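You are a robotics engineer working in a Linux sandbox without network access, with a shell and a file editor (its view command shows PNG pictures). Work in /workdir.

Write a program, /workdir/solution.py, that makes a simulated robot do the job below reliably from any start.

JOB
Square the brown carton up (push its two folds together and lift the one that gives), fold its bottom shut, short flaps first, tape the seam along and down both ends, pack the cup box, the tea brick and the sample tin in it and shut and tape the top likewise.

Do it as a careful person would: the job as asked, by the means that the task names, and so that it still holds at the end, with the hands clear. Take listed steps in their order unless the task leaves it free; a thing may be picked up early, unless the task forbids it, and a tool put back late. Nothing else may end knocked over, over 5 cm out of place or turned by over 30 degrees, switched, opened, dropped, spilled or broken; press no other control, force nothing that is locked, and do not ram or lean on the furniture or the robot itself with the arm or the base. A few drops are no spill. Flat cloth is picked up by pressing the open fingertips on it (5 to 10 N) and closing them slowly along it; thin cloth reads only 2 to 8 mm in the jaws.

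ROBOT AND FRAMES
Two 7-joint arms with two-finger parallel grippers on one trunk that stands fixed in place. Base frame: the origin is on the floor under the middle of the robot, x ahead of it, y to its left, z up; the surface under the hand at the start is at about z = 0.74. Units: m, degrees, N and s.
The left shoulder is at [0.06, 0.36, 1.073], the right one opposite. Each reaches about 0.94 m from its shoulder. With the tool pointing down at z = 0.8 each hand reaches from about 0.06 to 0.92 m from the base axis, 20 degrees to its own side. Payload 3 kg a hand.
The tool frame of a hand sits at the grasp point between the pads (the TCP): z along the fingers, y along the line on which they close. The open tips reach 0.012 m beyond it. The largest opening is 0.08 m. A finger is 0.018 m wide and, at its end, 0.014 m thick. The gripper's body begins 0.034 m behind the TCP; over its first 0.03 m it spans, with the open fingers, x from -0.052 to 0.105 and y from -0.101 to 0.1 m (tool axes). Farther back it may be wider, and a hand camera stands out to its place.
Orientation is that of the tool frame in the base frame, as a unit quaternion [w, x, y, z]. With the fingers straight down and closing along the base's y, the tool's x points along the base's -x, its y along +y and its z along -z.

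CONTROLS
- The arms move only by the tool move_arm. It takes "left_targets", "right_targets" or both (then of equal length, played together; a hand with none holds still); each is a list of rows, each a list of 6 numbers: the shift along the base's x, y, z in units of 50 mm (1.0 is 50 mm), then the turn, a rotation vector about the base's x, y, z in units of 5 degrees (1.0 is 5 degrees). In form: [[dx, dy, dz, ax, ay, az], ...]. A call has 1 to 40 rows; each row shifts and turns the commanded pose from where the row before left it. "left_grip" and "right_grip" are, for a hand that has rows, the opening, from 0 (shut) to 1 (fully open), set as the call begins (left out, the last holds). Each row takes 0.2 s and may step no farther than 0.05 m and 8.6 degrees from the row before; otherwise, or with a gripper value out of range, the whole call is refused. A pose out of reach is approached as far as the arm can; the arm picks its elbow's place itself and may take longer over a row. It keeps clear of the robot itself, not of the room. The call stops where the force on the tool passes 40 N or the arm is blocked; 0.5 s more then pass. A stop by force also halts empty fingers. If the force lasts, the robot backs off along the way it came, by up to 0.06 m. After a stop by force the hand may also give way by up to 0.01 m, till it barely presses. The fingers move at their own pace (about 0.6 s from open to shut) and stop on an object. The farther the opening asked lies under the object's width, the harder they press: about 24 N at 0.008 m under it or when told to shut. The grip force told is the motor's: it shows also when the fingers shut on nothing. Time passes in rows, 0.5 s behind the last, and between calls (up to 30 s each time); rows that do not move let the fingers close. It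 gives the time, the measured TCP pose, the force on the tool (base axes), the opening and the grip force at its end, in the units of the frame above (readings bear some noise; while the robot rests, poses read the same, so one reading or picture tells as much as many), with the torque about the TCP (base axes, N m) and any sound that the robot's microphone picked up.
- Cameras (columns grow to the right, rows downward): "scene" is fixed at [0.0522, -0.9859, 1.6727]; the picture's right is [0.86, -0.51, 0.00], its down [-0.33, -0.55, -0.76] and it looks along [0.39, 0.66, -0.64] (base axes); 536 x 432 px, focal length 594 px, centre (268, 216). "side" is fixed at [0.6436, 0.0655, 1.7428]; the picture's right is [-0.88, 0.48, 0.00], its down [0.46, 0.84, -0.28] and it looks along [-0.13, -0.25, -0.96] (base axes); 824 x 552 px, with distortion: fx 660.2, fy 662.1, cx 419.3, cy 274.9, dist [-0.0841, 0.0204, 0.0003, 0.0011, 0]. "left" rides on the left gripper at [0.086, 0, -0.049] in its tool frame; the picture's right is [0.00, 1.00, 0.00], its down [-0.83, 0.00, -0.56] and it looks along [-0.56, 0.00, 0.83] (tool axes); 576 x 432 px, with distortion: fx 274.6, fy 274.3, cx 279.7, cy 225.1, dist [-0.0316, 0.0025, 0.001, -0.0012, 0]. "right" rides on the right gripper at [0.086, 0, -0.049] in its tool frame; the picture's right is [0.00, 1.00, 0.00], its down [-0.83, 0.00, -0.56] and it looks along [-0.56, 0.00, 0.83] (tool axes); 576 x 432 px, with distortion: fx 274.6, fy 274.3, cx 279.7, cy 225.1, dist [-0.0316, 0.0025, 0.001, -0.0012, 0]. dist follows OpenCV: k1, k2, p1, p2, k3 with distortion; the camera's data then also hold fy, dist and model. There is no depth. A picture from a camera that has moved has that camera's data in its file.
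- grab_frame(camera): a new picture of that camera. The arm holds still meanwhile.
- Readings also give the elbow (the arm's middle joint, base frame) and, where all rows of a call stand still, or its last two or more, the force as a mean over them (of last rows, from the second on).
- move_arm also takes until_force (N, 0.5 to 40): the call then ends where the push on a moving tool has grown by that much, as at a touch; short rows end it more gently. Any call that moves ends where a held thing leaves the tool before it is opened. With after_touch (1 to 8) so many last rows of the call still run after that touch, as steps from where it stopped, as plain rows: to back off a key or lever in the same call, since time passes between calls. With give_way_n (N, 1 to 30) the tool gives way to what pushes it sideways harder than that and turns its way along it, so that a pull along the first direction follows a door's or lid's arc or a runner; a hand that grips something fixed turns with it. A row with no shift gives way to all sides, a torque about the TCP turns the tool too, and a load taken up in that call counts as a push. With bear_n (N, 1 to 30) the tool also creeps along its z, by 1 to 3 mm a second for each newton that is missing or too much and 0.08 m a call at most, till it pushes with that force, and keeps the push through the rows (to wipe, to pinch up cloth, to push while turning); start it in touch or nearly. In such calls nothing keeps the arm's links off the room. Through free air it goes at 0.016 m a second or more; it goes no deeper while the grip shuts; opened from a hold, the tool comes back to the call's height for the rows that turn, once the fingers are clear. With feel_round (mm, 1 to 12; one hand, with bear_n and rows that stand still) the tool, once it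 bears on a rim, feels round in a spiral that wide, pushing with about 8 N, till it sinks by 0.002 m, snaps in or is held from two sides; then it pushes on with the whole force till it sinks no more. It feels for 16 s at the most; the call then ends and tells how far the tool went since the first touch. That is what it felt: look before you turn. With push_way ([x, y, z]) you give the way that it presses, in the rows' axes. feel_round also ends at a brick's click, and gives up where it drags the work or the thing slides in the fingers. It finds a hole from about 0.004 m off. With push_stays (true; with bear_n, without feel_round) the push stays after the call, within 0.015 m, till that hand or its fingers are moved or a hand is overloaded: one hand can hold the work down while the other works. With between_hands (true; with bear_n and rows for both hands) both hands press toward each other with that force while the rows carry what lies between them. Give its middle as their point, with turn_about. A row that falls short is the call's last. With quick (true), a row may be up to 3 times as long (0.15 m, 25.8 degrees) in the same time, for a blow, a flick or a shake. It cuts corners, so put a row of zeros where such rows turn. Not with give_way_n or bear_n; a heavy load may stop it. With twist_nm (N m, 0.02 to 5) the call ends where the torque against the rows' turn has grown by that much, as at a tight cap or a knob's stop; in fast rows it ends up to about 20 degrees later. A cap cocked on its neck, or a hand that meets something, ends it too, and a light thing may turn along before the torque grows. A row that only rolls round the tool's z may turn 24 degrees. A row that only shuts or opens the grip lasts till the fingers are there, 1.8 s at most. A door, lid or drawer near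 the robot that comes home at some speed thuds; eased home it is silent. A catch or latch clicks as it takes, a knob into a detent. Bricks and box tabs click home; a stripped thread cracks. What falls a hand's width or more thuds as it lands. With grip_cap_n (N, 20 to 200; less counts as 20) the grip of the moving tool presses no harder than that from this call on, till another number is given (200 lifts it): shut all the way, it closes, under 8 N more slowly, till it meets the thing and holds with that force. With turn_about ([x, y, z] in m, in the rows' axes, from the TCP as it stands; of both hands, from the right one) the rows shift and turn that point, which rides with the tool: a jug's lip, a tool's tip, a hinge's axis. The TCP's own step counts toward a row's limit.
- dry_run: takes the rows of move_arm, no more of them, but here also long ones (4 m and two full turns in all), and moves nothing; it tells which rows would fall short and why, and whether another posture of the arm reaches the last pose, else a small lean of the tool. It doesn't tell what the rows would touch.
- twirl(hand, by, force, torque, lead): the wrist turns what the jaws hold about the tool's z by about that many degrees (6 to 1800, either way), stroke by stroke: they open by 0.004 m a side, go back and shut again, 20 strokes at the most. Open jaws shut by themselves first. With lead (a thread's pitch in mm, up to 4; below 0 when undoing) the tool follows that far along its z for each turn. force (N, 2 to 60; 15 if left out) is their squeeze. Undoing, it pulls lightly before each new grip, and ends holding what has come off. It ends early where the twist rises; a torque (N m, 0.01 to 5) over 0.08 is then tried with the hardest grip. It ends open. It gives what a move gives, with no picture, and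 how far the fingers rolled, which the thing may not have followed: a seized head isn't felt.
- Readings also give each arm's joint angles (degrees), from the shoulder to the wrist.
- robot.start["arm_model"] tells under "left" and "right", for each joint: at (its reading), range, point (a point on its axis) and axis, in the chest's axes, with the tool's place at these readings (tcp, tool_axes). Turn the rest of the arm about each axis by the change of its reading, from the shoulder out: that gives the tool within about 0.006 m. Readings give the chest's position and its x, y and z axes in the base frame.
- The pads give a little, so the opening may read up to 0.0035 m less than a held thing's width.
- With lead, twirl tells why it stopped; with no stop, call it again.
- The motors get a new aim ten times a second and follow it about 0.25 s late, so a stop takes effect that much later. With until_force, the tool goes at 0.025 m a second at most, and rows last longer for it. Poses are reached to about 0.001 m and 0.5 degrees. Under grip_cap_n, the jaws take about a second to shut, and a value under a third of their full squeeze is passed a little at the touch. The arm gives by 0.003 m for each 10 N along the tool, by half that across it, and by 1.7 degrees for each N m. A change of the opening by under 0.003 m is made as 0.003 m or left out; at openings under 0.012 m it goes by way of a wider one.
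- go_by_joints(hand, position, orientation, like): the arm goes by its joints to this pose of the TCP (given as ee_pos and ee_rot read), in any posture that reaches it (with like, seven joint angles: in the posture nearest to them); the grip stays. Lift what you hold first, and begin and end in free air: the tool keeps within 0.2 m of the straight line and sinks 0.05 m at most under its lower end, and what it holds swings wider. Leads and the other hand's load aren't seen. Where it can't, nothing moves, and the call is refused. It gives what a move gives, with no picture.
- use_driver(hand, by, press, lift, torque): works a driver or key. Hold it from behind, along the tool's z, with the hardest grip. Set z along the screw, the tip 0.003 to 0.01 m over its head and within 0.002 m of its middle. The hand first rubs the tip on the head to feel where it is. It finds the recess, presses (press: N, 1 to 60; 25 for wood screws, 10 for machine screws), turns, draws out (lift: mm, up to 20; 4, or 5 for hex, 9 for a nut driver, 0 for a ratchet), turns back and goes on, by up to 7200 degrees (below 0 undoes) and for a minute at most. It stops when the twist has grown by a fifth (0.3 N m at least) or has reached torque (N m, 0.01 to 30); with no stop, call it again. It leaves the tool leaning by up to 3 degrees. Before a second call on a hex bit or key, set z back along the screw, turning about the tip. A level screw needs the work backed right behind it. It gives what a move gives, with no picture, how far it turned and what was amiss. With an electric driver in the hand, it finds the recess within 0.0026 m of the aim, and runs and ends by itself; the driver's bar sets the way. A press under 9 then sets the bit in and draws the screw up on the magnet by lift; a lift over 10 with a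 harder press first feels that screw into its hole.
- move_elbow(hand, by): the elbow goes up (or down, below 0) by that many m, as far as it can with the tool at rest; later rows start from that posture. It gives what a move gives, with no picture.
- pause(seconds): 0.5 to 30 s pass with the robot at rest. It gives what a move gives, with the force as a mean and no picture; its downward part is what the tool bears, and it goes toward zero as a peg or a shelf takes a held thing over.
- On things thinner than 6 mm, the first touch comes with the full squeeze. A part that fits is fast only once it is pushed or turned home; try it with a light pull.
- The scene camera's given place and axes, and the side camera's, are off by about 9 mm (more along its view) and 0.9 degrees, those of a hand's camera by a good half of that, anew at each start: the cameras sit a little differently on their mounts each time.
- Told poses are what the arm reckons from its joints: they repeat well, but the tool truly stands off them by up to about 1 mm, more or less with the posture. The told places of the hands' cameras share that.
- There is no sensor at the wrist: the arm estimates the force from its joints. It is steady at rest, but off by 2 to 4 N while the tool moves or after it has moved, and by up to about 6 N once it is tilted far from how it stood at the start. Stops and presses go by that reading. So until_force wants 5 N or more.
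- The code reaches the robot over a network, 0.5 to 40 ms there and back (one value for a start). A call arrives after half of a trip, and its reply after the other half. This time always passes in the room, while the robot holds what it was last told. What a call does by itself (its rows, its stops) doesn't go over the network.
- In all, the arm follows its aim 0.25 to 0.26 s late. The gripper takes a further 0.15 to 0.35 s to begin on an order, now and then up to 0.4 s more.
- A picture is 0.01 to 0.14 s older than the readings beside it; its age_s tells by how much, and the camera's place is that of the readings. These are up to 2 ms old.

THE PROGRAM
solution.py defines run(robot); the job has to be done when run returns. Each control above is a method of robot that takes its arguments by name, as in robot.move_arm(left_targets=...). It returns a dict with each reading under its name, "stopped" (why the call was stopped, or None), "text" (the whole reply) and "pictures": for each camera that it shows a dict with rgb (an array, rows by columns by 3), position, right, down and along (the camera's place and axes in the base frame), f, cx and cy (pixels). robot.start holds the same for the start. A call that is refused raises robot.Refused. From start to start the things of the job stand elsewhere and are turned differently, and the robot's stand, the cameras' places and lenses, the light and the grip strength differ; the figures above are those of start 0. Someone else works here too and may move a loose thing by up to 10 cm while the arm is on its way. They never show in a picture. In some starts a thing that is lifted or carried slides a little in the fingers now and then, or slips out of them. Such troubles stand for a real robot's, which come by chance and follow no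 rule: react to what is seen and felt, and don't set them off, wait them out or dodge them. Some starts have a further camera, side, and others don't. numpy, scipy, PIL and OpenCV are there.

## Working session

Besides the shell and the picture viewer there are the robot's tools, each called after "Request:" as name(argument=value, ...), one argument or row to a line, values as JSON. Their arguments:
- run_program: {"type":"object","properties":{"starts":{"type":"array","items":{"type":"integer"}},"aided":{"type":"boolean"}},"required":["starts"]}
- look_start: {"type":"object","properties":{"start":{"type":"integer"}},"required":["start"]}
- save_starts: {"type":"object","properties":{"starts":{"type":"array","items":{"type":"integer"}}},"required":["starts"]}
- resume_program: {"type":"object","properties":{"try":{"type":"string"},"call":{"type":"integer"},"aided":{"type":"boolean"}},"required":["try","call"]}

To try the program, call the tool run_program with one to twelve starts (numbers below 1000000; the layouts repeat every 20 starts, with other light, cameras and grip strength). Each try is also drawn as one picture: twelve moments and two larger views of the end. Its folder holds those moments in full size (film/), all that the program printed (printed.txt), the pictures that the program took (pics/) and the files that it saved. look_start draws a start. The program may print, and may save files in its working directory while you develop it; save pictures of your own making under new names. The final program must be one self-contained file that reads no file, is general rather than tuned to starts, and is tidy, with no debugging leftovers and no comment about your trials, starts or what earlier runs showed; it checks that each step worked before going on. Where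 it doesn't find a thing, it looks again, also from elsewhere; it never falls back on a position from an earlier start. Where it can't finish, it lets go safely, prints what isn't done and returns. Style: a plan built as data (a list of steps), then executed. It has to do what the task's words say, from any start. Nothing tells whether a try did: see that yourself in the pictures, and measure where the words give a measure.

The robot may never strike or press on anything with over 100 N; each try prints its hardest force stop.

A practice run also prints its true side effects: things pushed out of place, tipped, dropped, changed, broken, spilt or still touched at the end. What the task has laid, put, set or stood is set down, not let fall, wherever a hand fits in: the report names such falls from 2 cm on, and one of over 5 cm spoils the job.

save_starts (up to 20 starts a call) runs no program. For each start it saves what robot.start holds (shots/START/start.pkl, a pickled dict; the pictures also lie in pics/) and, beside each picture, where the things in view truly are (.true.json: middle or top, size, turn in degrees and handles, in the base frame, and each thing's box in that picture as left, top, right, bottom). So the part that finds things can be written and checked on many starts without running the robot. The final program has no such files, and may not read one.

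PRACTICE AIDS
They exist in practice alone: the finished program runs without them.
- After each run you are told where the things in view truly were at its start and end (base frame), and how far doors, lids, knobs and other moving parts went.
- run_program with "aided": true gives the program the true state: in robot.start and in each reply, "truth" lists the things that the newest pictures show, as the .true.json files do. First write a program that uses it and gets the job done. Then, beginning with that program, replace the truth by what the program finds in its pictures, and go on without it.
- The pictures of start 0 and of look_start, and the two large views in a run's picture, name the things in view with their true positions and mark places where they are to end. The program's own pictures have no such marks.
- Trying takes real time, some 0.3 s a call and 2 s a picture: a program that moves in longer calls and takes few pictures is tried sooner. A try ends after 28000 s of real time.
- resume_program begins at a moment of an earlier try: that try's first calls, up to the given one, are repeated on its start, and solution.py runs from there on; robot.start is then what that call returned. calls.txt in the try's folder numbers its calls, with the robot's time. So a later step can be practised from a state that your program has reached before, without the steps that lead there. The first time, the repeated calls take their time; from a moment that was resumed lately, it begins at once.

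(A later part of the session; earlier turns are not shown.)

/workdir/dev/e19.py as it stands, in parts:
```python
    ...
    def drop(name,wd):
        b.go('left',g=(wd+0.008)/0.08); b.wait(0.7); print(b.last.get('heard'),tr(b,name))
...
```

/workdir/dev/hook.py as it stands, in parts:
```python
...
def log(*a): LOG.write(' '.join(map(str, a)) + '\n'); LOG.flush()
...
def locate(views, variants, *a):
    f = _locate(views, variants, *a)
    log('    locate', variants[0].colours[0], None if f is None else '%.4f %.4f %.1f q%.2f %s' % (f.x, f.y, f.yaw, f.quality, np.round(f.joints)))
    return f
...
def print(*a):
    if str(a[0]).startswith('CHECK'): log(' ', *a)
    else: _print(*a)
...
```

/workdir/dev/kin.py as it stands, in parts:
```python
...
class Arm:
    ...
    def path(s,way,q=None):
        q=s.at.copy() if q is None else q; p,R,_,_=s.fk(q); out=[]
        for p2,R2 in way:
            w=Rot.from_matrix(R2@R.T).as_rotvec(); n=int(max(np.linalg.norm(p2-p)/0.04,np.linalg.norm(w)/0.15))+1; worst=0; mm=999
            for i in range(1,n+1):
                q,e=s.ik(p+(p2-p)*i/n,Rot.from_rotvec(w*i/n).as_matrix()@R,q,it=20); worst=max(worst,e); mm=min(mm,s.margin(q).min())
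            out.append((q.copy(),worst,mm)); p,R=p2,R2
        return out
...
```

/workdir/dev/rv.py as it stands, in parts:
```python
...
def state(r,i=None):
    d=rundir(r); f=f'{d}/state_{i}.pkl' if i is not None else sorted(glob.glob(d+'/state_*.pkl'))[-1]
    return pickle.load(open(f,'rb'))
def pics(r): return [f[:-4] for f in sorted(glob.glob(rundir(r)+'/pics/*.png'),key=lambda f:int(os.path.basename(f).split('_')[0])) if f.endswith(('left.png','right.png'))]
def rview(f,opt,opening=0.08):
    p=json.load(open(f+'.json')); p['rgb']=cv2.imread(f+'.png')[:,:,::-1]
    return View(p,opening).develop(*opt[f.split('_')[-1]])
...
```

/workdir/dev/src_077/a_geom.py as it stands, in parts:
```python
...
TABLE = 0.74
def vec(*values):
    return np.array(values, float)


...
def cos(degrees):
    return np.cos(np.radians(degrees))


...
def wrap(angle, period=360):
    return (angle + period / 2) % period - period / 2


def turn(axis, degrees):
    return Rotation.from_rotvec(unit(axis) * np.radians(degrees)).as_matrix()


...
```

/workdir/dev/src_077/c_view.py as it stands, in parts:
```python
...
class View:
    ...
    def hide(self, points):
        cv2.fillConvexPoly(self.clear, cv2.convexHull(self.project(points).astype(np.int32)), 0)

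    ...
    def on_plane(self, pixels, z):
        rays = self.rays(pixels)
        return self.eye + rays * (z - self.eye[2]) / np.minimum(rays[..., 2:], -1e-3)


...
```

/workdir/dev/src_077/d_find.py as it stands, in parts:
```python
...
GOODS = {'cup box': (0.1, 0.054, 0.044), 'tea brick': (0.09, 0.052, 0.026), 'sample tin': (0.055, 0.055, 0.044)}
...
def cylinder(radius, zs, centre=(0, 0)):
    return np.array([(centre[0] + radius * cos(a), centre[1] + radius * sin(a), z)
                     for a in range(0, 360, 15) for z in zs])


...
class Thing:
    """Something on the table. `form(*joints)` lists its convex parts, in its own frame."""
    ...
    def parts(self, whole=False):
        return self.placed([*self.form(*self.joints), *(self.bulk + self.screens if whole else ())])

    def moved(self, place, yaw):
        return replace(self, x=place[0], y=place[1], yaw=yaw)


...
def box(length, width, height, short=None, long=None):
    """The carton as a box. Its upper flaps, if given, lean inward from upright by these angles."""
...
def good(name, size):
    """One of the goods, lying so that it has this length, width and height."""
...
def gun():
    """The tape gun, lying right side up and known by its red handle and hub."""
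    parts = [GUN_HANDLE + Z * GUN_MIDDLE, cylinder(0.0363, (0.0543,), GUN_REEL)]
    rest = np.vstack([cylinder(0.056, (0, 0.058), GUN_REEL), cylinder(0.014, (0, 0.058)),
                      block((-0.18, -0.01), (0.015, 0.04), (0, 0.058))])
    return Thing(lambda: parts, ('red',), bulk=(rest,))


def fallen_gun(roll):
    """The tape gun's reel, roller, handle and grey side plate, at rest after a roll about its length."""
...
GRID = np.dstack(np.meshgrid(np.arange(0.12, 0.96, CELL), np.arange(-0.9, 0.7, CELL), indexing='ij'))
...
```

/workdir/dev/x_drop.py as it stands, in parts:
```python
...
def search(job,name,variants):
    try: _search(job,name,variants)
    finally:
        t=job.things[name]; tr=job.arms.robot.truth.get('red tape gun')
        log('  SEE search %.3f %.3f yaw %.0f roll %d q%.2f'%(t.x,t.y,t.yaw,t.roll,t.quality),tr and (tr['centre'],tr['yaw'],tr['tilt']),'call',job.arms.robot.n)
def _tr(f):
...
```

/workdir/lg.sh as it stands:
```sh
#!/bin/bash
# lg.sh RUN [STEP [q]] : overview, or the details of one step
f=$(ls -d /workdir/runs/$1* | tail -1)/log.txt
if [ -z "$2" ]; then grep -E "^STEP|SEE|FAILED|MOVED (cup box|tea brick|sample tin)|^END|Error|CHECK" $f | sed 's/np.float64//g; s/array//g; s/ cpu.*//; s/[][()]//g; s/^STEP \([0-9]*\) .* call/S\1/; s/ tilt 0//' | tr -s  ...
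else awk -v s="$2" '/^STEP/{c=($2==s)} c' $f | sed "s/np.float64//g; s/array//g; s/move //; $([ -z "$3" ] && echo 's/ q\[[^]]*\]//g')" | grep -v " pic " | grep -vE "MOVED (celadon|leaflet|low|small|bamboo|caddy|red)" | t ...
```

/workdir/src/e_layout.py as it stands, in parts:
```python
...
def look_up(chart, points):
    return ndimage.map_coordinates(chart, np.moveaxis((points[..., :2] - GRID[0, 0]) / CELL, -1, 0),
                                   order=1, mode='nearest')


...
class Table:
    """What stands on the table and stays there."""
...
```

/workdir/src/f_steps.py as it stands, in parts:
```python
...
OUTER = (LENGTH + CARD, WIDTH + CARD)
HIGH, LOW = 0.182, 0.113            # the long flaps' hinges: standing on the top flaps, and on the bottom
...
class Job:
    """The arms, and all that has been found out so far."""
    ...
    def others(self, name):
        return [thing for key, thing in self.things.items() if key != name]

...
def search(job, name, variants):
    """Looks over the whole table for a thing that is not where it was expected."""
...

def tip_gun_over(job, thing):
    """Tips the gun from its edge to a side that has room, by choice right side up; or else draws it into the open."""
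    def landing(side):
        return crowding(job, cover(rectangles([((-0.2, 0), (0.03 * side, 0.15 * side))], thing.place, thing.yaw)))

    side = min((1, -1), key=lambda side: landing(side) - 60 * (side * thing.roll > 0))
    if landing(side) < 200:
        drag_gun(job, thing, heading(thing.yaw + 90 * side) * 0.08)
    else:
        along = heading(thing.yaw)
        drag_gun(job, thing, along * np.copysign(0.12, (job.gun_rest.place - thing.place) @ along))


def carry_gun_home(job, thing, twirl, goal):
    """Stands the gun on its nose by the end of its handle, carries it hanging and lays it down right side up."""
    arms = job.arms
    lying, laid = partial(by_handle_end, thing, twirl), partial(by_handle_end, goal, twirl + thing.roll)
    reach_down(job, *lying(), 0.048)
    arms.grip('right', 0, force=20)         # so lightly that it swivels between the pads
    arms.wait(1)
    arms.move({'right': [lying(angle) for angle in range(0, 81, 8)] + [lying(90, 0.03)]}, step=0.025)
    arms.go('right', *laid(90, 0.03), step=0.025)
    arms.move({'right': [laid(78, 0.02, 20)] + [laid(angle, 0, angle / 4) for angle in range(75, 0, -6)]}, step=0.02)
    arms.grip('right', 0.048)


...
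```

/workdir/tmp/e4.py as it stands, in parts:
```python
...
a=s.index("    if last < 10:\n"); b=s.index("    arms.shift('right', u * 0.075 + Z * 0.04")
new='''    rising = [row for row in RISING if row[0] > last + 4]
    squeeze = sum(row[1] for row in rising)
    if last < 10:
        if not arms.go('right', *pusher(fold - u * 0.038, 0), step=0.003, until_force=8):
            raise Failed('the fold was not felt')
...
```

Request:
run_program(
  starts=[86,84,90,93,95,91],
  aided=true,
)

```text
start 86: the program ran to its end; ended at 1097 s after 608 calls; force stops 0; side effects: none; picture: runs/081_start86/film.png
truly, at the start (base frame, m): brown carton middle [0.387, -0.196, 0.742], turned -69.0 degrees; cup box middle [0.391, 0.145, 0.762], turned -85.0 degrees; brown carton inside top [0.341, -0.214, 0.813], turned -69.0 degrees; tea brick middle [0.484, 0.025, 0.753], turned 131.0 degrees; sample tin middle [0.585, 0.166, 0.762], turned -101.0 degrees; brown carton back top flap middle [0.523, -0.293, 0.751], turned to 0.0 degrees (shut 90.0, open 0.0); brown carton back wall middle [0.437, -0.327, 0.751], turned to 178.0 degrees (shut 90.0, open 0.0); small caddy middle [0.473, 0.265, 0.765], turned 90.0 degrees; brown carton right wall middle [0.448, -0.355, 0.744], turned to 2.0 degrees (shut 90.0, open 0.0); brown carton left top flap middle [0.457, -0.136, 0.748], turned to 0.0 degrees (shut 90.0, open 0.0); brown carton back bottom flap middle [0.352, -0.36, 0.751], turned to 0.0 degrees (shut 90.0, open 0.0); leaflet middle [0.75, -0.264, 0.873], turned -95.0 degrees; brown carton right bottom flap middle [0.367, -0.386, 0.744], turned to -0.0 degrees (shut 90.0, open 0.0); brown carton front top flap middle [0.472, -0.163,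 0.742], turned to 0.0 degrees (shut 90.0, open 0.0); celadon strainer middle [0.555, 0.295, 0.752], turned 90.0 degrees; brown carton left wall middle [0.376, -0.168, 0.748], turned to 2.0 degrees (shut 90.0, open 0.0)
truly, at the end (base frame, m): brown carton middle [0.492, -0.093, 0.866], turned 27.0 degrees; cup box middle [0.388, 0.222, 0.762], turned -90.0 degrees; brown carton inside top [0.459, -0.029, 0.916], turned 27.0 degrees; tea brick middle [0.648, 0.217, 0.753], turned 90.0 degrees; sample tin middle [0.557, 0.198, 0.762], turned -86.0 degrees; red tape gun middle [0.457, -0.535, 0.769], turned 1.0 degrees; low tasting cup middle [0.43, -0.76, 0.754], turned 90.0 degrees; low tasting cup middle [0.43, -0.835, 0.754], turned 90.0 degrees; celadon pitcher middle [0.555, 0.39, 0.766], turned -90.0 degrees; tall aroma cup middle [0.43, -0.91, 0.765], turned 90.0 degrees; bamboo scoop middle [0.623, 0.34, 0.747], turned -90.0 degrees; guest tray middle [0.62, -0.87, 0.749], turned -90.0 degrees; caddy stopper middle [0.473, 0.34, 0.751], turned 90.0 degrees; celadon strainer middle [0.555, 0.295, 0.752], turned 90.0 degrees; small caddy middle [0.473, 0.265, 0.765], turned 90.0 degrees
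truly, parts that move: brown carton back top flap turns from 90 (shut) to 0 (open) degrees: 0 at the start, 0 to 1.7 on the way, 1.7 at the end; brown carton back wall turns from 90 (shut) to 0 (open) degrees: 178 at the start, 45 to 178 on the way, 92.6 at the end; brown carton right wall turns from 90 (shut) to 0 (open) degrees: 2 at the start, 2 to 135 on the way, 87.4 at the end; brown carton left top flap turns from 90 (shut) to 0 (open) degrees: 0 at the start, 0 to 0 on the way, -0 at the end; brown carton back bottom flap turns from 90 (shut) to 0 (open) degrees: 0 at the start, 0 to 86 on the way, 50.2 at the end; brown carton right bottom flap turns from 90 (shut) to 0 (open) degrees: -0 at the start, -0 to 150.1 on the way, 90.6 at the end; brown carton front top flap turns from 90 (shut) to 0 (open) degrees: 0 at the start, 0 to 0.7 on the way, 0.7 at the end; brown carton left wall turns from 90 (shut) to 0 (open) degrees: 2 at the start, 2 to 135 on the way, 87.4 at the end
recovered all
All steps are done.

start 84: the program ran to its end; ended at 1070 s after 599 calls; force stops 0; side effects: none; picture: runs/081_start84/film.png
truly, at the start (base frame, m): brown carton middle [0.436, -0.173, 0.742], turned -62.0 degrees; cup box middle [0.354, 0.088, 0.762], turned -161.0 degrees; brown carton inside top [0.392, -0.196, 0.813], turned -62.0 degrees; tea brick middle [0.478, 0.023, 0.753], turned 61.0 degrees; sample tin middle [0.589, 0.126, 0.762], turned 29.0 degrees; brown carton back wall middle [0.501, -0.296, 0.751], turned to 178.0 degrees (shut 90.0, open 0.0); brown carton back bottom flap middle [0.421, -0.339, 0.751], turned to 0.0 degrees (shut 90.0, open 0.0); brown carton back top flap middle [0.582, -0.253, 0.751],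 turned to 0.0 degrees (shut 90.0, open 0.0); brown carton right bottom flap middle [0.438, -0.364, 0.744], turned to -0.0 degrees (shut 90.0, open 0.0); brown carton left wall middle [0.421, -0.146, 0.748], turned to 2.0 degrees (shut 90.0, open 0.0); brown carton front bottom flap middle [0.355, -0.216, 0.742], turned to 0.0 degrees (shut 90.0, open 0.0); brown carton left bottom flap middle [0.344, -0.187, 0.748], turned to 0.0 degrees (shut 90.0, open 0.0); brown carton front top flap middle [0.516, -0.13, 0.742], turned to 0.0 degrees (shut 90.0, open 0.0); brown carton left top flap middle [0.499, -0.105, 0.748], turned to 0.0 degrees (shut 90.0, open 0.0); small caddy middle [0.523, 0.265, 0.765], turned 90.0 degrees; celadon strainer middle [0.605, 0.295, 0.752], turned 90.0 degrees
truly, at the end (base frame, m): brown carton middle [0.517, -0.098, 0.866], turned 27.0 degrees; cup box middle [0.658, 0.212, 0.762], turned -180.0 degrees; brown carton inside top [0.484, -0.034, 0.916], turned 27.0 degrees; tea brick middle [0.405, 0.211, 0.753], turned 180.0 degrees; sample tin middle [0.717, 0.116, 0.762], turned 104.0 degrees; red tape gun middle [0.522, -0.528, 0.769], turned 17.0 degrees; low tasting cup middle [0.48, -0.76, 0.754], turned 90.0 degrees; brown carton right bottom flap middle [0.545, -0.001, 0.918], turned to 90.0 degrees (shut 90.0, open 0.0); brown carton back bottom flap middle [0.469, 0.008, 0.944], turned to 51.3 degrees (shut 90.0, open 0.0); brown carton right wall middle [0.577, 0.014, 0.866], turned to 87.4 degrees (shut 90.0, open 0.0); leaflet middle [0.854, 0.23, 0.873], turned -90.0 degrees; low tasting cup middle [0.48, -0.835, 0.754], turned 90.0 degrees; celadon strainer middle [0.605, 0.295, 0.752], turned 90.0 degrees; small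 caddy middle [0.523, 0.265, 0.765], turned 90.0 degrees; bamboo scoop middle [0.673, 0.34, 0.747], turned -90.0 degrees; celadon pitcher middle [0.605, 0.39, 0.766], turned -90.0 degrees
truly, parts that move: brown carton back wall turns from 90 (shut) to 0 (open) degrees: 178 at the start, 45 to 178 on the way, 92.6 at the end; brown carton back bottom flap turns from 90 (shut) to 0 (open) degrees: 0 at the start, -1 to 87.6 on the way, 51.3 at the end; brown carton back top flap turns from 90 (shut) to 0 (open) degrees: 0 at the start, -0.2 to 0.9 on the way, 0.8 at the end; brown carton right bottom flap turns from 90 (shut) to 0 (open) degrees: -0 at the start, -0 to 149.1 on the way, 90 at the end; brown carton left wall turns from 90 (shut) to 0 (open) degrees: 2 at the start, 2 to 135 on the way, 87.4 at the end; brown carton front bottom flap turns from 90 (shut) to 0 (open) degrees: 0 at the start, -0.2 to 87.3 on the way, 51.1 at the end; brown carton left bottom flap turns from 90 (shut) to 0 (open) degrees: 0 at the start, 0 to 149.7 on the way, 90.3 at the end; brown carton front top flap turns from 90 (shut) to 0 (open) degrees: 0 at the start, 0 to 0.9 on the way, 0 at the end
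recovered all
All steps are done.

start 90: the program ran to its end; ended at 1008 s after 556 calls; force stops 0; side effects: none; picture: runs/081_start90/film.png
truly, at the start (base frame, m): brown carton middle [0.517, -0.262, 0.742], turned -91.0 degrees; cup box middle [0.328, 0.006, 0.762], turned -3.0 degrees; brown carton inside top [0.468, -0.261, 0.813], turned -91.0 degrees; tea brick middle [0.51, 0.041, 0.753], turned -78.0 degrees; sample tin middle [0.609, -0.065, 0.762], turned 31.0 degrees; brown carton back bottom flap middle [0.424, -0.401, 0.751], turned to 0.0 degrees (shut 90.0, open 0.0); brown carton back wall middle [0.515, -0.402, 0.751], turned to 178.0 degrees (shut 90.0, open 0.0); brown carton front bottom flap middle [0.426, -0.261, 0.742], turned to 0.0 degrees (shut 90.0, open 0.0); brown carton left bottom flap middle [0.43, -0.231, 0.748], turned to 0.0 degrees (shut 90.0, open 0.0); small caddy middle [0.473, 0.215, 0.765], turned 90.0 degrees; brown carton back top flap middle [0.607, -0.403, 0.751], turned to 0.0 degrees (shut 90.0, open 0.0); brown carton left wall middle [0.518, -0.232, 0.748], turned to 2.0 degrees (shut 90.0, open 0.0); red tape gun middle [0.52, -0.601, 0.769], turned 5.0 degrees; celadon strainer middle [0.555, 0.245, 0.752], turned 90.0 degrees; brown carton front top flap middle [0.609, -0.263, 0.742], turned to 0.0 degrees (shut 90.0, open 0.0); brown carton left top flap middle [0.605, -0.233, 0.748], turned to 0.0 degrees (shut 90.0, open 0.0)
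truly, at the end (base frame, m): brown carton middle [0.516, -0.09, 0.866], turned 31.0 degrees; cup box middle [0.316, 0.009, 0.762], turned -8.0 degrees; brown carton inside top [0.479, -0.028, 0.916], turned 31.0 degrees; tea brick middle [0.352, 0.116, 0.753], turned -90.0 degrees; sample tin middle [0.621, 0.169, 0.762], turned 1.0 degrees; red tape gun middle [0.521, -0.601, 0.769], turned 5.0 degrees; low tasting cup middle [0.43, -0.81, 0.754], turned 90.0 degrees; low tasting cup middle [0.43, -0.885, 0.754], turned 90.0 degrees; brown carton back bottom flap middle [0.462, 0.013, 0.945], turned to 50.3 degrees (shut 90.0, open 0.0); brown carton right bottom flap middle [0.538, 0.009, 0.918], turned to 90.5 degrees (shut 90.0, open 0.0); celadon pitcher middle [0.555, 0.34, 0.766], turned -90.0 degrees; guest tray middle [0.62, -0.92, 0.749], turned -90.0 degrees; tall aroma cup middle [0.43, -0.96, 0.765], turned 90.0 degrees; bamboo scoop middle [0.623, 0.29, 0.747], turned -90.0 degrees; brown carton right wall middle [0.569, 0.026, 0.866], turned to 87.2 degrees (shut 90.0, open 0.0); celadon strainer middle [0.555, 0.245, 0.752], turned 90.0 degrees
truly, parts that move: brown carton back bottom flap turns from 90 (shut) to 0 (open) degrees: 0 at the start, -0.1 to 86.2 on the way, 50.3 at the end; brown carton back wall turns from 90 (shut) to 0 (open) degrees: 178 at the start, 45 to 178 on the way, 92.8 at the end; brown carton front bottom flap turns from 90 (shut) to 0 (open) degrees: 0 at the start, 0 to 86.4 on the way, 50.5 at the end; brown carton left bottom flap turns from 90 (shut) to 0 (open) degrees: 0 at the start, 0 to 149.3 on the way, 90.2 at the end; brown carton back top flap turns from 90 (shut) to 0 (open) degrees: 0 at the start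, 0 to 7.3 on the way, 1.7 at the end; brown carton left wall turns from 90 (shut) to 0 (open) degrees: 2 at the start, 2 to 135 on the way, 87.2 at the end; brown carton front top flap turns from 90 (shut) to 0 (open) degrees: 0 at the start, -0.5 to 1 on the way, -0.5 at the end; brown carton left top flap turns from 90 (shut) to 0 (open) degrees: 0 at the start, 0 to 1.1 on the way, 1.1 at the end
recovered all
All steps are done.

start 93: the program ran to its end; ended at 579 s after 364 calls; force stops 0; side effects: none; picture: runs/081_start93/film.png
truly, at the start (base frame, m): brown carton middle [0.484, -0.242, 0.742], turned -135.0 degrees; cup box middle [0.355, 0.09, 0.762], turned 20.0 degrees; brown carton inside top [0.449, -0.207, 0.813], turned -135.0 degrees; tea brick middle [0.525, -0.01, 0.753], turned 78.0 degrees; sample tin middle [0.53, 0.101, 0.762], turned 121.0 degrees; brown carton front top flap middle [0.549, -0.307, 0.742], turned to 0.0 degrees (shut 90.0, open 0.0); brown carton back top flap middle [0.45, -0.406, 0.751], turned to 0.0 degrees (shut 90.0, open 0.0); leaflet middle [0.793, -0.426, 0.873], turned -97.0 degrees; brown carton left top flap middle [0.567, -0.283, 0.748], turned to 0.0 degrees (shut 90.0, open 0.0); brown carton right top flap middle [0.426, -0.424, 0.744], turned to -0.0 degrees (shut 90.0, open 0.0); brown carton back wall middle [0.385, -0.341, 0.751], turned to 178.0 degrees (shut 90.0, open 0.0); brown carton left wall middle [0.505, -0.221, 0.748], turned to 2.0 degrees (shut 90.0, open 0.0); brown carton right wall middle [0.364, -0.363, 0.744], turned to 2.0 degrees (shut 90.0, open 0.0); small caddy middle [0.473, 0.215, 0.765], turned 90.0 degrees; red tape gun middle [0.464,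 -0.633, 0.769], turned 5.0 degrees; clay lid rest middle [0.32, 0.225, 0.753], turned 90.0 degrees
truly, at the end (base frame, m): brown carton middle [0.518, -0.133, 0.866], turned 27.0 degrees; cup box middle [0.355, 0.09, 0.762], turned 20.0 degrees; brown carton inside top [0.485, -0.069, 0.916], turned 27.0 degrees; tea brick middle [0.613, 0.119, 0.753], turned 90.0 degrees; sample tin middle [0.392, 0.173, 0.762], turned 120.0 degrees; brown carton front bottom flap middle [0.505, -0.109, 0.945], turned to 50.6 degrees (shut 90.0, open 0.0); brown carton left bottom flap middle [0.429, -0.099, 0.918], turned to 90.3 degrees (shut 90.0, open 0.0); brown carton right bottom flap middle [0.546, -0.037, 0.918], turned to 90.6 degrees (shut 90.0, open 0.0); brown carton back bottom flap middle [0.47, -0.027, 0.945], turned to 50.0 degrees (shut 90.0, open 0.0); brown carton left wall middle [0.397, -0.114, 0.866], turned to 87.7 degrees (shut 90.0, open 0.0); celadon pitcher middle [0.555, 0.34, 0.766], turned -90.0 degrees; brown carton right wall middle [0.579, -0.022, 0.866], turned to 87.7 degrees (shut 90.0, open 0.0)
truly, parts that move: brown carton front top flap turns from 90 (shut) to 0 (open) degrees: 0 at the start, 0 to 0.9 on the way, 0.5 at the end; brown carton back top flap turns from 90 (shut) to 0 (open) degrees: 0 at the start, 0 to 1.3 on the way, 1.3 at the end; brown carton left top flap turns from 90 (shut) to 0 (open) degrees: 0 at the start, 0 to 0 on the way, 0 at the end; brown carton right top flap turns from 90 (shut) to 0 (open) degrees: -0 at the start, -0 to -0 on the way, -0 at the end; brown carton back wall turns from 90 (shut) to 0 (open) degrees: 178 at the start, 45 to 178 on the way, 92.3 at the end; brown carton left wall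 turns from 90 (shut) to 0 (open) degrees: 2 at the start, 2 to 135 on the way, 87.7 at the end; brown carton right wall turns from 90 (shut) to 0 (open) degrees: 2 at the start, 2 to 135 on the way, 87.7 at the end; brown carton back bottom flap turns from 90 (shut) to 0 (open) degrees: 0 at the start, -0.1 to 85.6 on the way, 50 at the end
gave up 3
All steps are done.

start 95: the program ran to its end; ended at 1205 s after 698 calls; force stops 0; side effects: none; picture: runs/081_start95/film.png
truly, at the start (base frame, m): brown carton middle [0.5, 0.001, 0.742], turned -93.0 degrees; cup box middle [0.567, 0.316, 0.762], turned -6.0 degrees; brown carton inside top [0.451, 0.004, 0.813], turned -93.0 degrees; tea brick middle [0.655, 0.188, 0.753], turned 141.0 degrees; sample tin middle [0.442, 0.283, 0.762], turned 162.0 degrees; brown carton back bottom flap middle [0.401, -0.133, 0.751], turned to 0.0 degrees (shut 90.0, open 0.0); small caddy middle [0.523, 0.415, 0.765], turned 90.0 degrees; brown carton front bottom flap middle [0.409, 0.007, 0.742], turned to 0.0 degrees (shut 90.0, open 0.0); brown carton left bottom flap middle [0.415, 0.037, 0.748], turned to 0.0 degrees (shut 90.0, open 0.0); celadon cup middle [0.445, 0.47, 0.755], turned 90.0 degrees; brown carton back wall middle [0.492, -0.138, 0.751], turned to 178.0 degrees (shut 90.0, open 0.0); brown carton left wall middle [0.502, 0.031, 0.748], turned to 2.0 degrees (shut 90.0, open 0.0); caddy stopper middle [0.523, 0.49, 0.751], turned 90.0 degrees; clay lid rest middle [0.37, 0.425, 0.753], turned 90.0 degrees; brown carton right wall middle [0.491, -0.169, 0.744], turned to 2.0 degrees (shut 90.0, open 0.0); celadon cup middle [0.445, 0.55, 0.755], turned 90.0 degrees
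truly, at the end (base frame, m): brown carton middle [0.517, -0.097, 0.866], turned 27.0 degrees; cup box middle [0.567, 0.316, 0.762], turned -6.0 degrees; brown carton inside top [0.485, -0.034, 0.916], turned 27.0 degrees; tea brick middle [0.659, 0.249, 0.753], turned 179.0 degrees; sample tin middle [0.442, 0.283, 0.762], turned 162.0 degrees; red tape gun middle [0.571, -0.36, 0.769], turned -1.0 degrees; brown carton front bottom flap middle [0.505, -0.073, 0.945], turned to 50.4 degrees (shut 90.0, open 0.0); low tasting cup middle [0.48, -0.61, 0.754], turned 90.0 degrees; brown carton left bottom flap middle [0.428, -0.063, 0.918], turned to 90.4 degrees (shut 90.0, open 0.0); brown carton front top flap middle [0.517, -0.097, 0.775], turned to 0.4 degrees (shut 90.0, open 0.0); brown carton left wall middle [0.396, -0.079, 0.866], turned to 88.0 degrees (shut 90.0, open 0.0); brown carton left top flap middle [0.396, -0.079, 0.779], turned to 0.0 degrees (shut 90.0, open 0.0); low tasting cup middle [0.48, -0.685, 0.754], turned 90.0 degrees; brown carton right bottom flap middle [0.545, -0.001, 0.918], turned to 90.3 degrees (shut 90.0, open 0.0); brown carton back bottom flap middle [0.469, 0.008, 0.945], turned to 50.4 degrees (shut 90.0, open 0.0); brown carton right wall middle [0.578, 0.014, 0.866], turned to 88.0 degrees (shut 90.0, open 0.0)
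truly, parts that move: brown carton back bottom flap turns from 90 (shut) to 0 (open) degrees: 0 at the start, -1.2 to 86.2 on the way, 50.4 at the end; brown carton front bottom flap turns from 90 (shut) to 0 (open) degrees: 0 at the start, 0 to 86.2 on the way, 50.4 at the end; brown carton left bottom flap turns from 90 (shut) to 0 (open) degrees: 0 at the start, 0 to 149.6 on the way, 90.4 at the end; brown carton back wall turns from 90 (shut) to 0 (open) degrees: 178 at the start, 45 to 178 on the way, 92 at the end; brown carton left wall turns from 90 (shut) to 0 (open) degrees: 2 at the start, 2 to 135 on the way, 88 at the end; brown carton right wall turns from 90 (shut) to 0 (open) degrees: 2 at the start, 2 to 135 on the way, 88 at the end; brown carton right bottom flap turns from 90 (shut) to 0 (open) degrees: -0 at the start, -0 to 149.6 on the way, 90.3 at the end; brown carton back top flap turns from 90 (shut) to 0 (open) degrees: 0 at the start, 0 to 0.9 on the way, 0.9 at the end
recovered all
All steps are done.

start 91: the program ran to its end; ended at 1087 s after 619 calls; force stops 1, the hardest at 40 N; side effects: none; picture: runs/081_start91/film.png
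truly, at the start (base frame, m): brown carton middle [0.501, -0.207, 0.742], turned -127.0 degrees; cup box middle [0.354, 0.072, 0.762], turned 87.0 degrees; brown carton inside top [0.461, -0.177, 0.813], turned -127.0 degrees; tea brick middle [0.503, -0.024, 0.753], turned 109.0 degrees; sample tin middle [0.626, -0.018, 0.762], turned 88.0 degrees; leaflet middle [0.804, 0.18, 0.873], turned -90.0 degrees; brown carton back top flap middle [0.489, -0.373, 0.751], turned to 0.0 degrees (shut 90.0, open 0.0); brown carton right top flap middle [0.468, -0.395, 0.744], turned to -0.0 degrees (shut 90.0, open 0.0); leaflet middle [0.762, -0.331, 0.873], turned -88.0 degrees; red tape gun middle [0.465, -0.579, 0.769], turned 11.0 degrees; brown carton back wall middle [0.417, -0.318, 0.751], turned to 178.0 degrees (shut 90.0, open 0.0); celadon strainer middle [0.555, 0.245, 0.752], turned 90.0 degrees; brown carton front top flap middle [0.574, -0.262, 0.742], turned to 0.0 degrees (shut 90.0, open 0.0); brown carton right wall middle [0.398, -0.343, 0.744], turned to 2.0 degrees (shut 90.0, open 0.0); bamboo scoop middle [0.623, 0.29, 0.747], turned -90.0 degrees; brown carton left top flap middle [0.589, -0.235, 0.748], turned to 0.0 degrees (shut 90.0, open 0.0)
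truly, at the end (base frame, m): brown carton middle [0.492, -0.096, 0.866], turned 27.0 degrees; cup box middle [0.376, 0.17, 0.762], turned 90.0 degrees; brown carton inside top [0.459, -0.032, 0.916], turned 27.0 degrees; tea brick middle [0.569, 0.143, 0.753], turned 0.0 degrees; sample tin middle [0.652, 0.144, 0.762], turned 148.0 degrees; red tape gun middle [0.465, -0.577, 0.769], turned 11.0 degrees; low tasting cup middle [0.43, -0.81, 0.754], turned 90.0 degrees; low tasting cup middle [0.43, -0.885, 0.754], turned 90.0 degrees; celadon pitcher middle [0.555, 0.34, 0.766], turned -90.0 degrees; guest tray middle [0.62, -0.92, 0.749], turned -90.0 degrees; bamboo scoop middle [0.623, 0.29, 0.747], turned -90.0 degrees; caddy stopper middle [0.473, 0.29, 0.751], turned 90.0 degrees; celadon strainer middle [0.555, 0.245, 0.752], turned 90.0 degrees
truly, parts that move: brown carton back top flap turns from 90 (shut) to 0 (open) degrees: 0 at the start, 0 to 1.2 on the way, 1.2 at the end; brown carton right top flap turns from 90 (shut) to 0 (open) degrees: -0 at the start, -0 to 0.4 on the way, 0.4 at the end; brown carton back wall turns from 90 (shut) to 0 (open) degrees: 178 at the start, 45 to 178 on the way, 92.8 at the end; brown carton front top flap turns from 90 (shut) to 0 (open) degrees: 0 at the start, -0.1 to 0.9 on the way, -0 at the end; brown carton right wall turns from 90 (shut) to 0 (open) degrees: 2 at the start, 2 to 135 on the way, 87.2 at the end; brown carton left top flap turns from 90 (shut) to 0 (open) degrees: 0 at the start, 0 to 0 on the way, 0 at the end; brown carton back bottom flap turns from 90 (shut) to 0 (open) degrees: 0 at the start, -1.2 to 86.4 on the way, 50.4 at the end; brown carton right bottom flap turns from 90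 (shut) to 0 (open) degrees: -0 at the start, -0 to 149.9 on the way, 90.5 at the end
recovered all
All steps are done.
```

```bash
cd /workdir
for s in 86 84 90 93 95 91; do echo "== $s"; awk '/^STEP/{c=($2==9)} c' runs/081_start$s/log.txt | grep -E "FAILED|CHECK d|took|SEE search" | sed 's/CHECK //; s/SEE search/@/; s/ call.*//; s/ (\[.*//; s/ None//;s/do //; s/_gun_over//; s/_gun_home//; s/_gun//; s/yaw //; s/roll /r/; s/drop.*/\nDROP/; s/took it.*/OK/; s/FAILED/!/' | tr -s ' ' | tr '\n' '|' | sed 's/| *DROP/\n/g; s/|  */|/g' | cut -c1-420; echo; done
```

```text
== 86
 OK|
|@ 0.337 -0.314 236 r0 q0.68|drag|@ 0.387 -0.412 236 r0 q0.72|carry|@ 0.637 -0.584 348 r0 q0.82|OK|
|@ 0.288 -0.290 216 r0 q0.72|drag|@ 0.338 -0.338 216 r0 q0.77|carry|@ 0.632 -0.587 346 r0 q0.79|OK|
|@ 0.502 -0.250 247 r0 q0.76|drag|@ 0.452 -0.399 247 r0 q0.74|drag|@ 0.403 -0.449 247 r0 q0.68|carry|@ 0.635 -0.583 348 r0 q0.86|OK|
|@ 0.310 -0.357 207 r0 q0.75|carry|! stopped in row 16 (right hand): the held thing left the tool; the commanded pose is now the measured one|@ 0.321 -0.332 225 r0 q0.64|drag|@ 0.371 -0.383 226 r0 q0.67|carry|@ 0.632 -0.582 346 r0 q0.79|OK|
|@ 0.477 -0.422 252 r0 q0.72|drag|@ 0.427 -0.469 252 r0 q0.74|carry|@ 0.632 -0.584 347 r0 q0.79|OK|

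== 84
 OK|
|@ 0.638 -0.526 350 r0 q0.82|OK|
|@ 0.398 -0.414 252 r0 q0.74|drag|@ 0.398 -0.462 251 r0 q0.66|carry|@ 0.738 -0.544 0 r0 q0.86|OK|
|@ 0.515 -0.450 234 r0 q0.75|drag|@ 0.467 -0.449 234 r0 q0.76|carry|@ 0.740 -0.540 2 r0 q0.84|OK|
|@ 0.763 -0.186 103 r0 q0.92|drag|@ 0.633 -0.411 263 r180 q0.63|drag|@ 0.637 -0.455 263 r180 q0.59|carry|@ 0.689 -0.550 15 r0 q0.82|OK|
|@ 0.443 -0.344 190 r0 q0.74|drag|@ 0.394 -0.346 191 r0 q0.68|carry|! stopped in row 13 (right hand): the held thing left the tool; the commanded pose is now the measured one|@ 0.674 -0.452 49 r0 q0.83|drag|@ 0.625 -0.404 49 r0 q0.73|carry|@ 0.678 -0.540 17 r0 q0.84|OK|

== 90
 OK|
|@ 0.400 -0.493 225 r0 q0.83|carry|@ 0.699 -0.639 351 r0 q0.85|OK|
|@ 0.425 -0.384 199 r0 q0.75|drag|@ 0.378 -0.385 199 r0 q0.73|carry|@ 0.663 -0.642 4 r0 q0.80|OK|
|@ 0.518 -0.439 242 r0 q0.74|drag|@ 0.472 -0.439 242 r0 q0.77|carry|@ 0.699 -0.641 351 r0 q0.85|OK|
|@ 0.460 -0.252 232 r0 q0.74|drag|@ 0.510 -0.252 233 r0 q0.74|carry|@ 0.700 -0.643 350 r0 q0.85|OK|
|@ 0.582 -0.262 234 r0 q0.73|drag|@ 0.533 -0.260 233 r0 q0.76|drag|@ 0.483 -0.310 233 r0 q0.86|carry|@ 0.693 -0.647 348 r0 q0.93|OK|

== 93
 OK|
|@ 0.380 -0.341 204 r0 q0.66|carry|@ 0.616 -0.671 352 r0 q0.78|OK|
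|@ 0.567 -0.616 336 r0 q0.84|OK|
|@ 0.566 -0.615 337 r0 q0.00|! the tape gun was not found|@ 0.566 -0.615 337 r0 q0.00|! the tape gun was not found|@ 0.566 -0.615 337 r0 q0.00|! the tape gun was not found|@ 0.566 -0.615 337 r0 q0.00|! the tape gun was not found|@ 0.566 -0.615 337 r0 q0.00|! the tape gun was not found|@ 0.566 -0.615 337 r0 q0.00|! the tape gun was not found|

== 95
 OK|
|@ 0.497 -0.200 225 r0 q0.71|drag|@ 0.450 -0.349 225 r0 q0.70|carry|@ 0.721 -0.421 -1 r0 q0.77|OK|
|@ 0.532 -0.274 195 r-90 q0.74|tip|drag|@ 0.520 -0.203 196 r-90 q0.85|tip|drag|@ 0.544 -0.275 195 r-90 q0.71|tip|drag|@ 0.526 -0.200 195 r-90 q0.78|tip|drag|@ 0.552 -0.275 196 r-90 q0.70|tip|drag|@ 0.536 -0.198 195 r-90 q0.79|tip|drag|! the tape gun could not be laid right|@ 0.536 -0.198 195 r-90 q0.00|! the tape gun was not found|@ 0.519 -0.128 166 r0 q0.37|drag|@ 0.519 -0.128 166 r0 q0.00|! the tape gun was not fou
|@ 0.515 -0.383 210 r0 q0.72|drag|@ 0.465 -0.381 210 r0 q0.69|carry|@ 0.723 -0.417 -0 r0 q0.69|OK|
|@ 0.670 -0.472 322 r0 q0.75|drag|@ 0.670 -0.423 322 r0 q0.68|carry|@ 0.717 -0.421 1 r0 q0.69|OK|
|@ 0.329 -0.297 221 r0 q0.61|drag|@ 0.427 -0.347 221 r0 q0.64|carry|@ 0.722 -0.417 -0 r0 q0.69|OK|

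== 91
 OK|! the tape gun slipped out of the fingers|
|@ 0.511 -0.323 261 r0 q0.68|drag|! stopped in row 3 (right hand): the force on the tool passed its limit at 40 N (the readings are from after the stop); the commanded pose is now the measured one|@ 0.512 -0.325 261 r0 q0.80|drag|@ 0.514 -0.424 261 r0 q0.72|carry|@ 0.680 -0.605 357 r0 q0.85|! the tape gun slipped out of the fingers|@ 0.677 -0.602 355 r0 q0.84|OK|! the tape gun slipped out of the fingers|
|@ 0.667 -0.428 269 r-90 q0.64|tip|drag|@ 0.538 -0.452 265 r0 q0.69|drag|@ 0.488 -0.547 264 r0 q0.74|carry|@ 0.617 -0.608 10 r0 q0.77|OK|
|@ 0.378 -0.497 245 r0 q0.79|carry|! stopped in row 10 (right hand): the held thing left the tool; the commanded pose is now the measured one|@ 0.367 -0.464 236 r0 q0.72|carry|! stopped in row 6 (right hand): the held thing left the tool; the commanded pose is now the measured one|@ 0.534 -0.714 234 r180 q0.80|drag|@ 0.432 -0.613 229 r180 q0.61|carry|@ 0.626 -0.611 11 r0 q0.74|OK|
|@ 0.611 -0.625 352 r0 q0.84|OK|
|@ 0.561 -0.558 325 r0 q0.84|carry|@ 0.618 -0.602 11 r0 q0.73|OK|
```

```bash
cd /workdir && ./lg.sh 081_start93 9 | grep -A8 "CHECK drop" | tail -9 | cut -c1-150; echo; ./lg.sh 081_start91 9 q | grep -B4 "FAILED stopped in row 3" | cut -c1-200;  echo; ./lg.sh 081_start95 9 | grep -E "SEE search|CHECK do|SEE carton" | sed -n '9,48p' | cut -c1-130 | grep -v "SEE carton"
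```

```text
 CHECK drop True 0.62 [ 0.443 -0.571 1.045]
 .242 438s r[ 0.457 -0.63 1.023] F[0 2 0] g80 thud 
 .243 439s r[ 0.48 -0.685 1.015] F[ 2 0 -1] g80 
 .244 440s l[0.591 0.31 1.149] F[ 0 -1 1] g80 
 .245 441s l[0.591 0.31 1.2 ] F[-1 -1 -1] g80 
 .246 442s r[ 0.48 -0.684 1.015] F[1 1 0] g80 
 .247 444s r[ 0.48 -0.685 1.135] F[ 1 -1 -1] g80 
 .248 448s l[0.514 0.124 1.172] F[ 0 0 -2] g80 r[ 0.516 -0.262 1.173] F[-2 0 1] g80 
 .249 450s go_b r[ 0.514 -0.261 1.173] F[-1 0 2] g80 

 .179 314s r[ 0.588 -0.228 1.02 ] F[ 0 -1 1] g20 q[ 14 3 0 123 0 55 -156] GUN[-104 -52 -244] tilt0/15 G0
 .180 322s r[ 0.588 -0.228 0.821] F[1 0 0] g20 q[ 13 24 1 128 -1 28 -156] GUN[-51 -51 -52] tilt0/15 G0
 .181 324s r[ 0.588 -0.228 0.81 ] F[0 0 1] g20 q[ 13 25 1 128 -1 27 -156] row 8 (right hand): the force on the tool changed by as muc GUN[-48 -51 -42] tilt0/15 G0
 .182 325s r[ 0.589 -0.231 0.81 ] F[0 1 1] g20 q[ 12 25 2 128 -1 27 -156] row 3 (right hand): the force on the tool passed its limit GUN[-48 -53 -42] tilt0/15 G0
 FAILED stopped in row 3 (right hand): the force on the tool passed its limit at 40 N (the readings are from after the stop); the commanded pose is now the measured one

 SEE search 0.532 -0.274 yaw 195 roll -90 q0.74 ([0.64, -0.244, 0.789], -164.0, 90) call 222
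 CHECK do tip_gun_over
 CHECK do drag_gun
 SEE search 0.520 -0.203 yaw 196 roll -90 q0.85 ([0.625, -0.171, 0.789], -164.0, 90) call 243
 CHECK do tip_gun_over
 CHECK do drag_gun
 SEE search 0.544 -0.275 yaw 195 roll -90 q0.71 ([0.651, -0.243, 0.789], -164.0, 90) call 265
 CHECK do tip_gun_over
 CHECK do drag_gun
 SEE search 0.526 -0.200 yaw 195 roll -90 q0.78 ([0.633, -0.17, 0.789], -165.0, 90) call 286
 CHECK do tip_gun_over
 CHECK do drag_gun
 SEE search 0.552 -0.275 yaw 196 roll -90 q0.70 ([0.658, -0.243, 0.791], -164.0, 90) call 307
 CHECK do tip_gun_over
 CHECK do drag_gun
 SEE search 0.536 -0.198 yaw 195 roll -90 q0.79 ([0.643, -0.167, 0.789], -164.0, 90) call 328
 CHECK do tip_gun_over
 CHECK do drag_gun
 SEE search 0.536 -0.198 yaw 195 roll -90 q0.00 ([0.645, -0.212, 0.767], -170.0, 176) call 353
 SEE search 0.519 -0.128 yaw 166 roll 0 q0.37 ([0.645, -0.212, 0.767], -170.0, 176) call 373
 CHECK do drag_gun
 SEE search 0.519 -0.128 yaw 166 roll 0 q0.00 ([0.601, -0.307, 0.767], -167.0, 176) call 395
 SEE search 0.474 -0.391 yaw 193 roll 180 q0.56 ([0.601, -0.307, 0.767], -167.0, 176) call 414
 CHECK do carry_gun_home
 SEE search 0.724 -0.452 yaw 355 roll 0 q0.69 ([0.584, -0.385, 0.769], -6.0, 0) call 441
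 SEE search 0.515 -0.383 yaw 210 roll 0 q0.72 ([0.661, -0.352, 0.769], -150.0, 0) call 475
 CHECK do drag_gun
```

```bash
cd /workdir && cat > /tmp/a.py <<'E'
exec(open('/workdir/dev/rv.py').read())
P=pics('081_start93'); P=[p for p in P if p.endswith('right')][-10:]
ims=[cv2.resize(cv2.imread(p+'.png'),None,fx=.66,fy=.66) for p in (P[1],P[3],P[8])]
cv2.imwrite('/workdir/tmp/a.png',np.hstack(ims))
E
python3 /tmp/a.py
```

```text
(no output)
```

View /workdir/tmp/a.png

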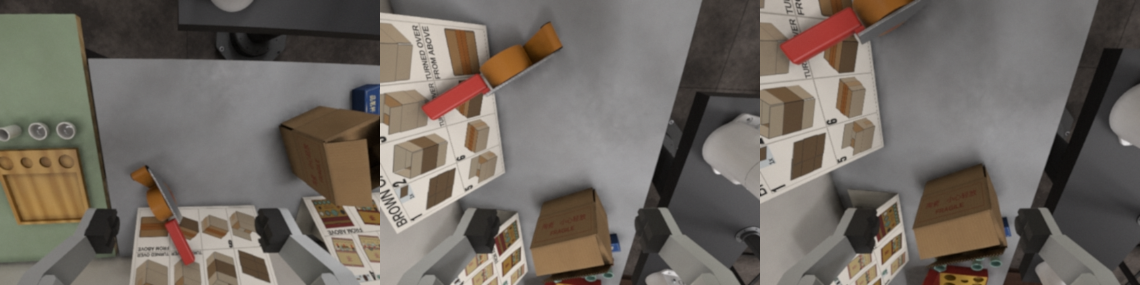

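```bash
cd /workdir && cat > dev/gunsets.py <<'E'
# recorded gun searches: (run, call, views, job, truth)
exec(open('/workdir/dev/rv.py').read())
import re
def gun_searches(pattern):
    for d in sorted(glob.glob('/workdir/runs/'+pattern)):
        r=os.path.basename(d); P=[p for p in pics(r) if not os.path.basename(p).startswith('000')]; k=0
        S=state(r,9); table=Table(~S['table']['taken']&(GRID[...,0]>=S['table']['edge']))
        things={n:(good(n,v[3]) if n in GOODS else gun() if 'gun' in n else box(*OUTER,HIGH,long=52)).moved(v[:2],v[2]) for n,v in S['things'].items()}
        for l in open(d+'/log.txt'):
            if ' pic ' in l: k+=1
            m=re.search(r'SEE carton (\S+) (\S+) (\S+)',l)
            if m: things['carton']=things['carton'].moved([float(m[1]),float(m[2])],float(m[3]))
            if 'SEE search' in l:
                t=eval(re.search(r'\(\[.*\)',l)[0]) if '([' in l else None
                yield r,l.split()[-1],(lambda fs=P[k-8:k]:[rview(p,S['rest']['optics']) for p in fs]),Job(None,things=dict(things),table=table),t,l
def err(f,t):
    if f is None or t is None: return 'none'
    c=f.place+turn(Z,f.yaw)@vec(-.1415,.0505*cos(f.roll),0)
    return 'e%d/%d r%d(%d) q%.2f'%(1000*np.linalg.norm(c[:2]-t[0][:2]),abs(wrap(f.yaw-t[1])),f.roll,t[2],f.quality)
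E
cat > /tmp/a.py <<'E'
exec(open('/workdir/dev/gunsets.py').read())
import sys
for i,(r,call,V,job,t,l) in enumerate(gun_searches('081*')):
    if i%2!=int(sys.argv[1]): continue
    q=float(re.search(r' q(\S+)',l)[1]); views=V()
    for view in views:
        for part in [part for thing in job.others('tape gun') for part in thing.parts(whole=True)]: view.hide(part)
    f=locate(views,[fallen_gun(roll) for roll in (0,180,90,-90)],~job.table.taken&(GRID[...,1]<.2))
    old=re.search(r'search (\S+) (\S+) yaw (\S+) roll (\S+)',l); o=replace(fallen_gun(int(old[4])).moved([float(old[1]),float(old[2])],float(old[3])),quality=q)
    if q<.62 or f.quality<q-.08 or np.linalg.norm(f.place-o.place)>.008 or f.roll!=o.roll: print(r[-2:],call,'old',err(o,t),'new',err(f,t),flush=True)
print(i+1,'searches')
E
(python3 /tmp/a.py 0 > tmp/o0 & python3 /tmp/a.py 1 > tmp/o1; wait); sort tmp/o0 tmp/o1
```

```text
84 382 old e68/161 r0(176) q0.92 new e3/1 r180(176) q0.74
84 426 old e3/1 r180(176) q0.59 new e475/94 r180(176) q0.43
91 308 old e29/1 r-90(90) q0.64 new e27/6 r0(90) q0.26
91 489 old e2/0 r180(176) q0.61 new e1/0 r180(176) q0.62
93 263 old e225/128 r0(90) q0.00 new e94/24 r-90(90) q0.18
93 282 old e225/128 r0(90) q0.00 new e39/6 r-90(90) q0.22
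93 302 old e225/128 r0(90) q0.00 new e57/36 r180(90) q0.31
93 321 old e225/128 r0(90) q0.00 new e139/9 r90(90) q0.17
93 340 old e225/128 r0(90) q0.00 new e6/8 r90(90) q0.22
93 360 old e225/128 r0(90) q0.00 new e57/36 r180(90) q0.31
95 353 old e57/5 r-90(176) q0.00 new e30/27 r-90(176) q0.21
95 373 old e1/24 r0(176) q0.37 new e13/4 r90(176) q0.32
95 395 old e105/27 r0(176) q0.00 new e328/166 r180(176) q0.30
95 414 old e3/0 r180(176) q0.56 new e272/56 r0(176) q0.17
95 636 old e1/0 r0(0) q0.61 new e1/0 r0(0) q0.61
97 searches
97 searches
```

```bash
cd /workdir && cat > /tmp/a.py <<'E'
exec(open('/workdir/dev/gunsets.py').read())
def gun_reel(roll):
    reel = cylinder(0.054, (-0.025, 0.025)) @ turn(X, roll).T
    return Thing(lambda: [reel + Z * (0.003 - reel[:, 2].min())], ('red or tape',), 180, roll=roll)
for i,(r,call,V,job,t,l) in enumerate(gun_searches('081*')):
    q=float(re.search(r' q(\S+)',l)[1])
    if q>.6: continue
    views=V()
    for view in views:
        pixels = np.dstack(np.indices(view.clear.shape)[::-1])
        view.clear[look_up(job.table.heights, view.on_plane(pixels, TABLE + 0.01)) > 0.03] = 0
        for part in [part for thing in job.others('tape gun') for part in thing.parts(whole=True)]: view.hide(part)
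    f=locate(views,[gun_reel(roll) for roll in (0,90)],~job.table.taken&(GRID[...,1]<.2))
    tr=vec(*t[0])+turn(Z,t[1])@vec(.0355,.01*cos(t[2]),0)
    print(r[-2:],call,f and 'e%s r%d yaw%d q%.2f'%(np.round((f.place-tr)[:2]*1000),f.roll,wrap(f.yaw-t[1],180),f.quality),t)
E
python3 /tmp/a.py
```

```text
84 426 e[ 2. -2.] r0 yaw-71 q0.37 ([0.602, -0.306, 0.767], -98.0, 176)
93 263 e[-44. -76.] r90 yaw-21 q0.33 ([0.68, -0.535, 0.818], -151.0, 90)
93 282 e[ 22. -10.] r90 yaw-19 q0.33 ([0.68, -0.535, 0.818], -151.0, 90)
93 302 e[-48. -61.] r90 yaw-10 q0.26 ([0.68, -0.535, 0.818], -151.0, 90)
93 321 e[-44. -75.] r90 yaw-20 q0.33 ([0.68, -0.535, 0.818], -151.0, 90)
93 340 e[-57. -41.] r90 yaw0 q0.32 ([0.68, -0.535, 0.818], -151.0, 90)
93 360 e[-47. -61.] r90 yaw-10 q0.26 ([0.68, -0.535, 0.818], -151.0, 90)
95 353 e[-2. -4.] r0 yaw1 q0.35 ([0.645, -0.212, 0.767], -170.0, 176)
95 373 e[ 1. -3.] r0 yaw1 q0.57 ([0.645, -0.212, 0.767], -170.0, 176)
95 395 e[-1. -4.] r0 yaw-50 q0.35 ([0.601, -0.307, 0.767], -167.0, 176)
95 414 e[-1. -4.] r0 yaw14 q0.38 ([0.601, -0.307, 0.767], -167.0, 176)
```

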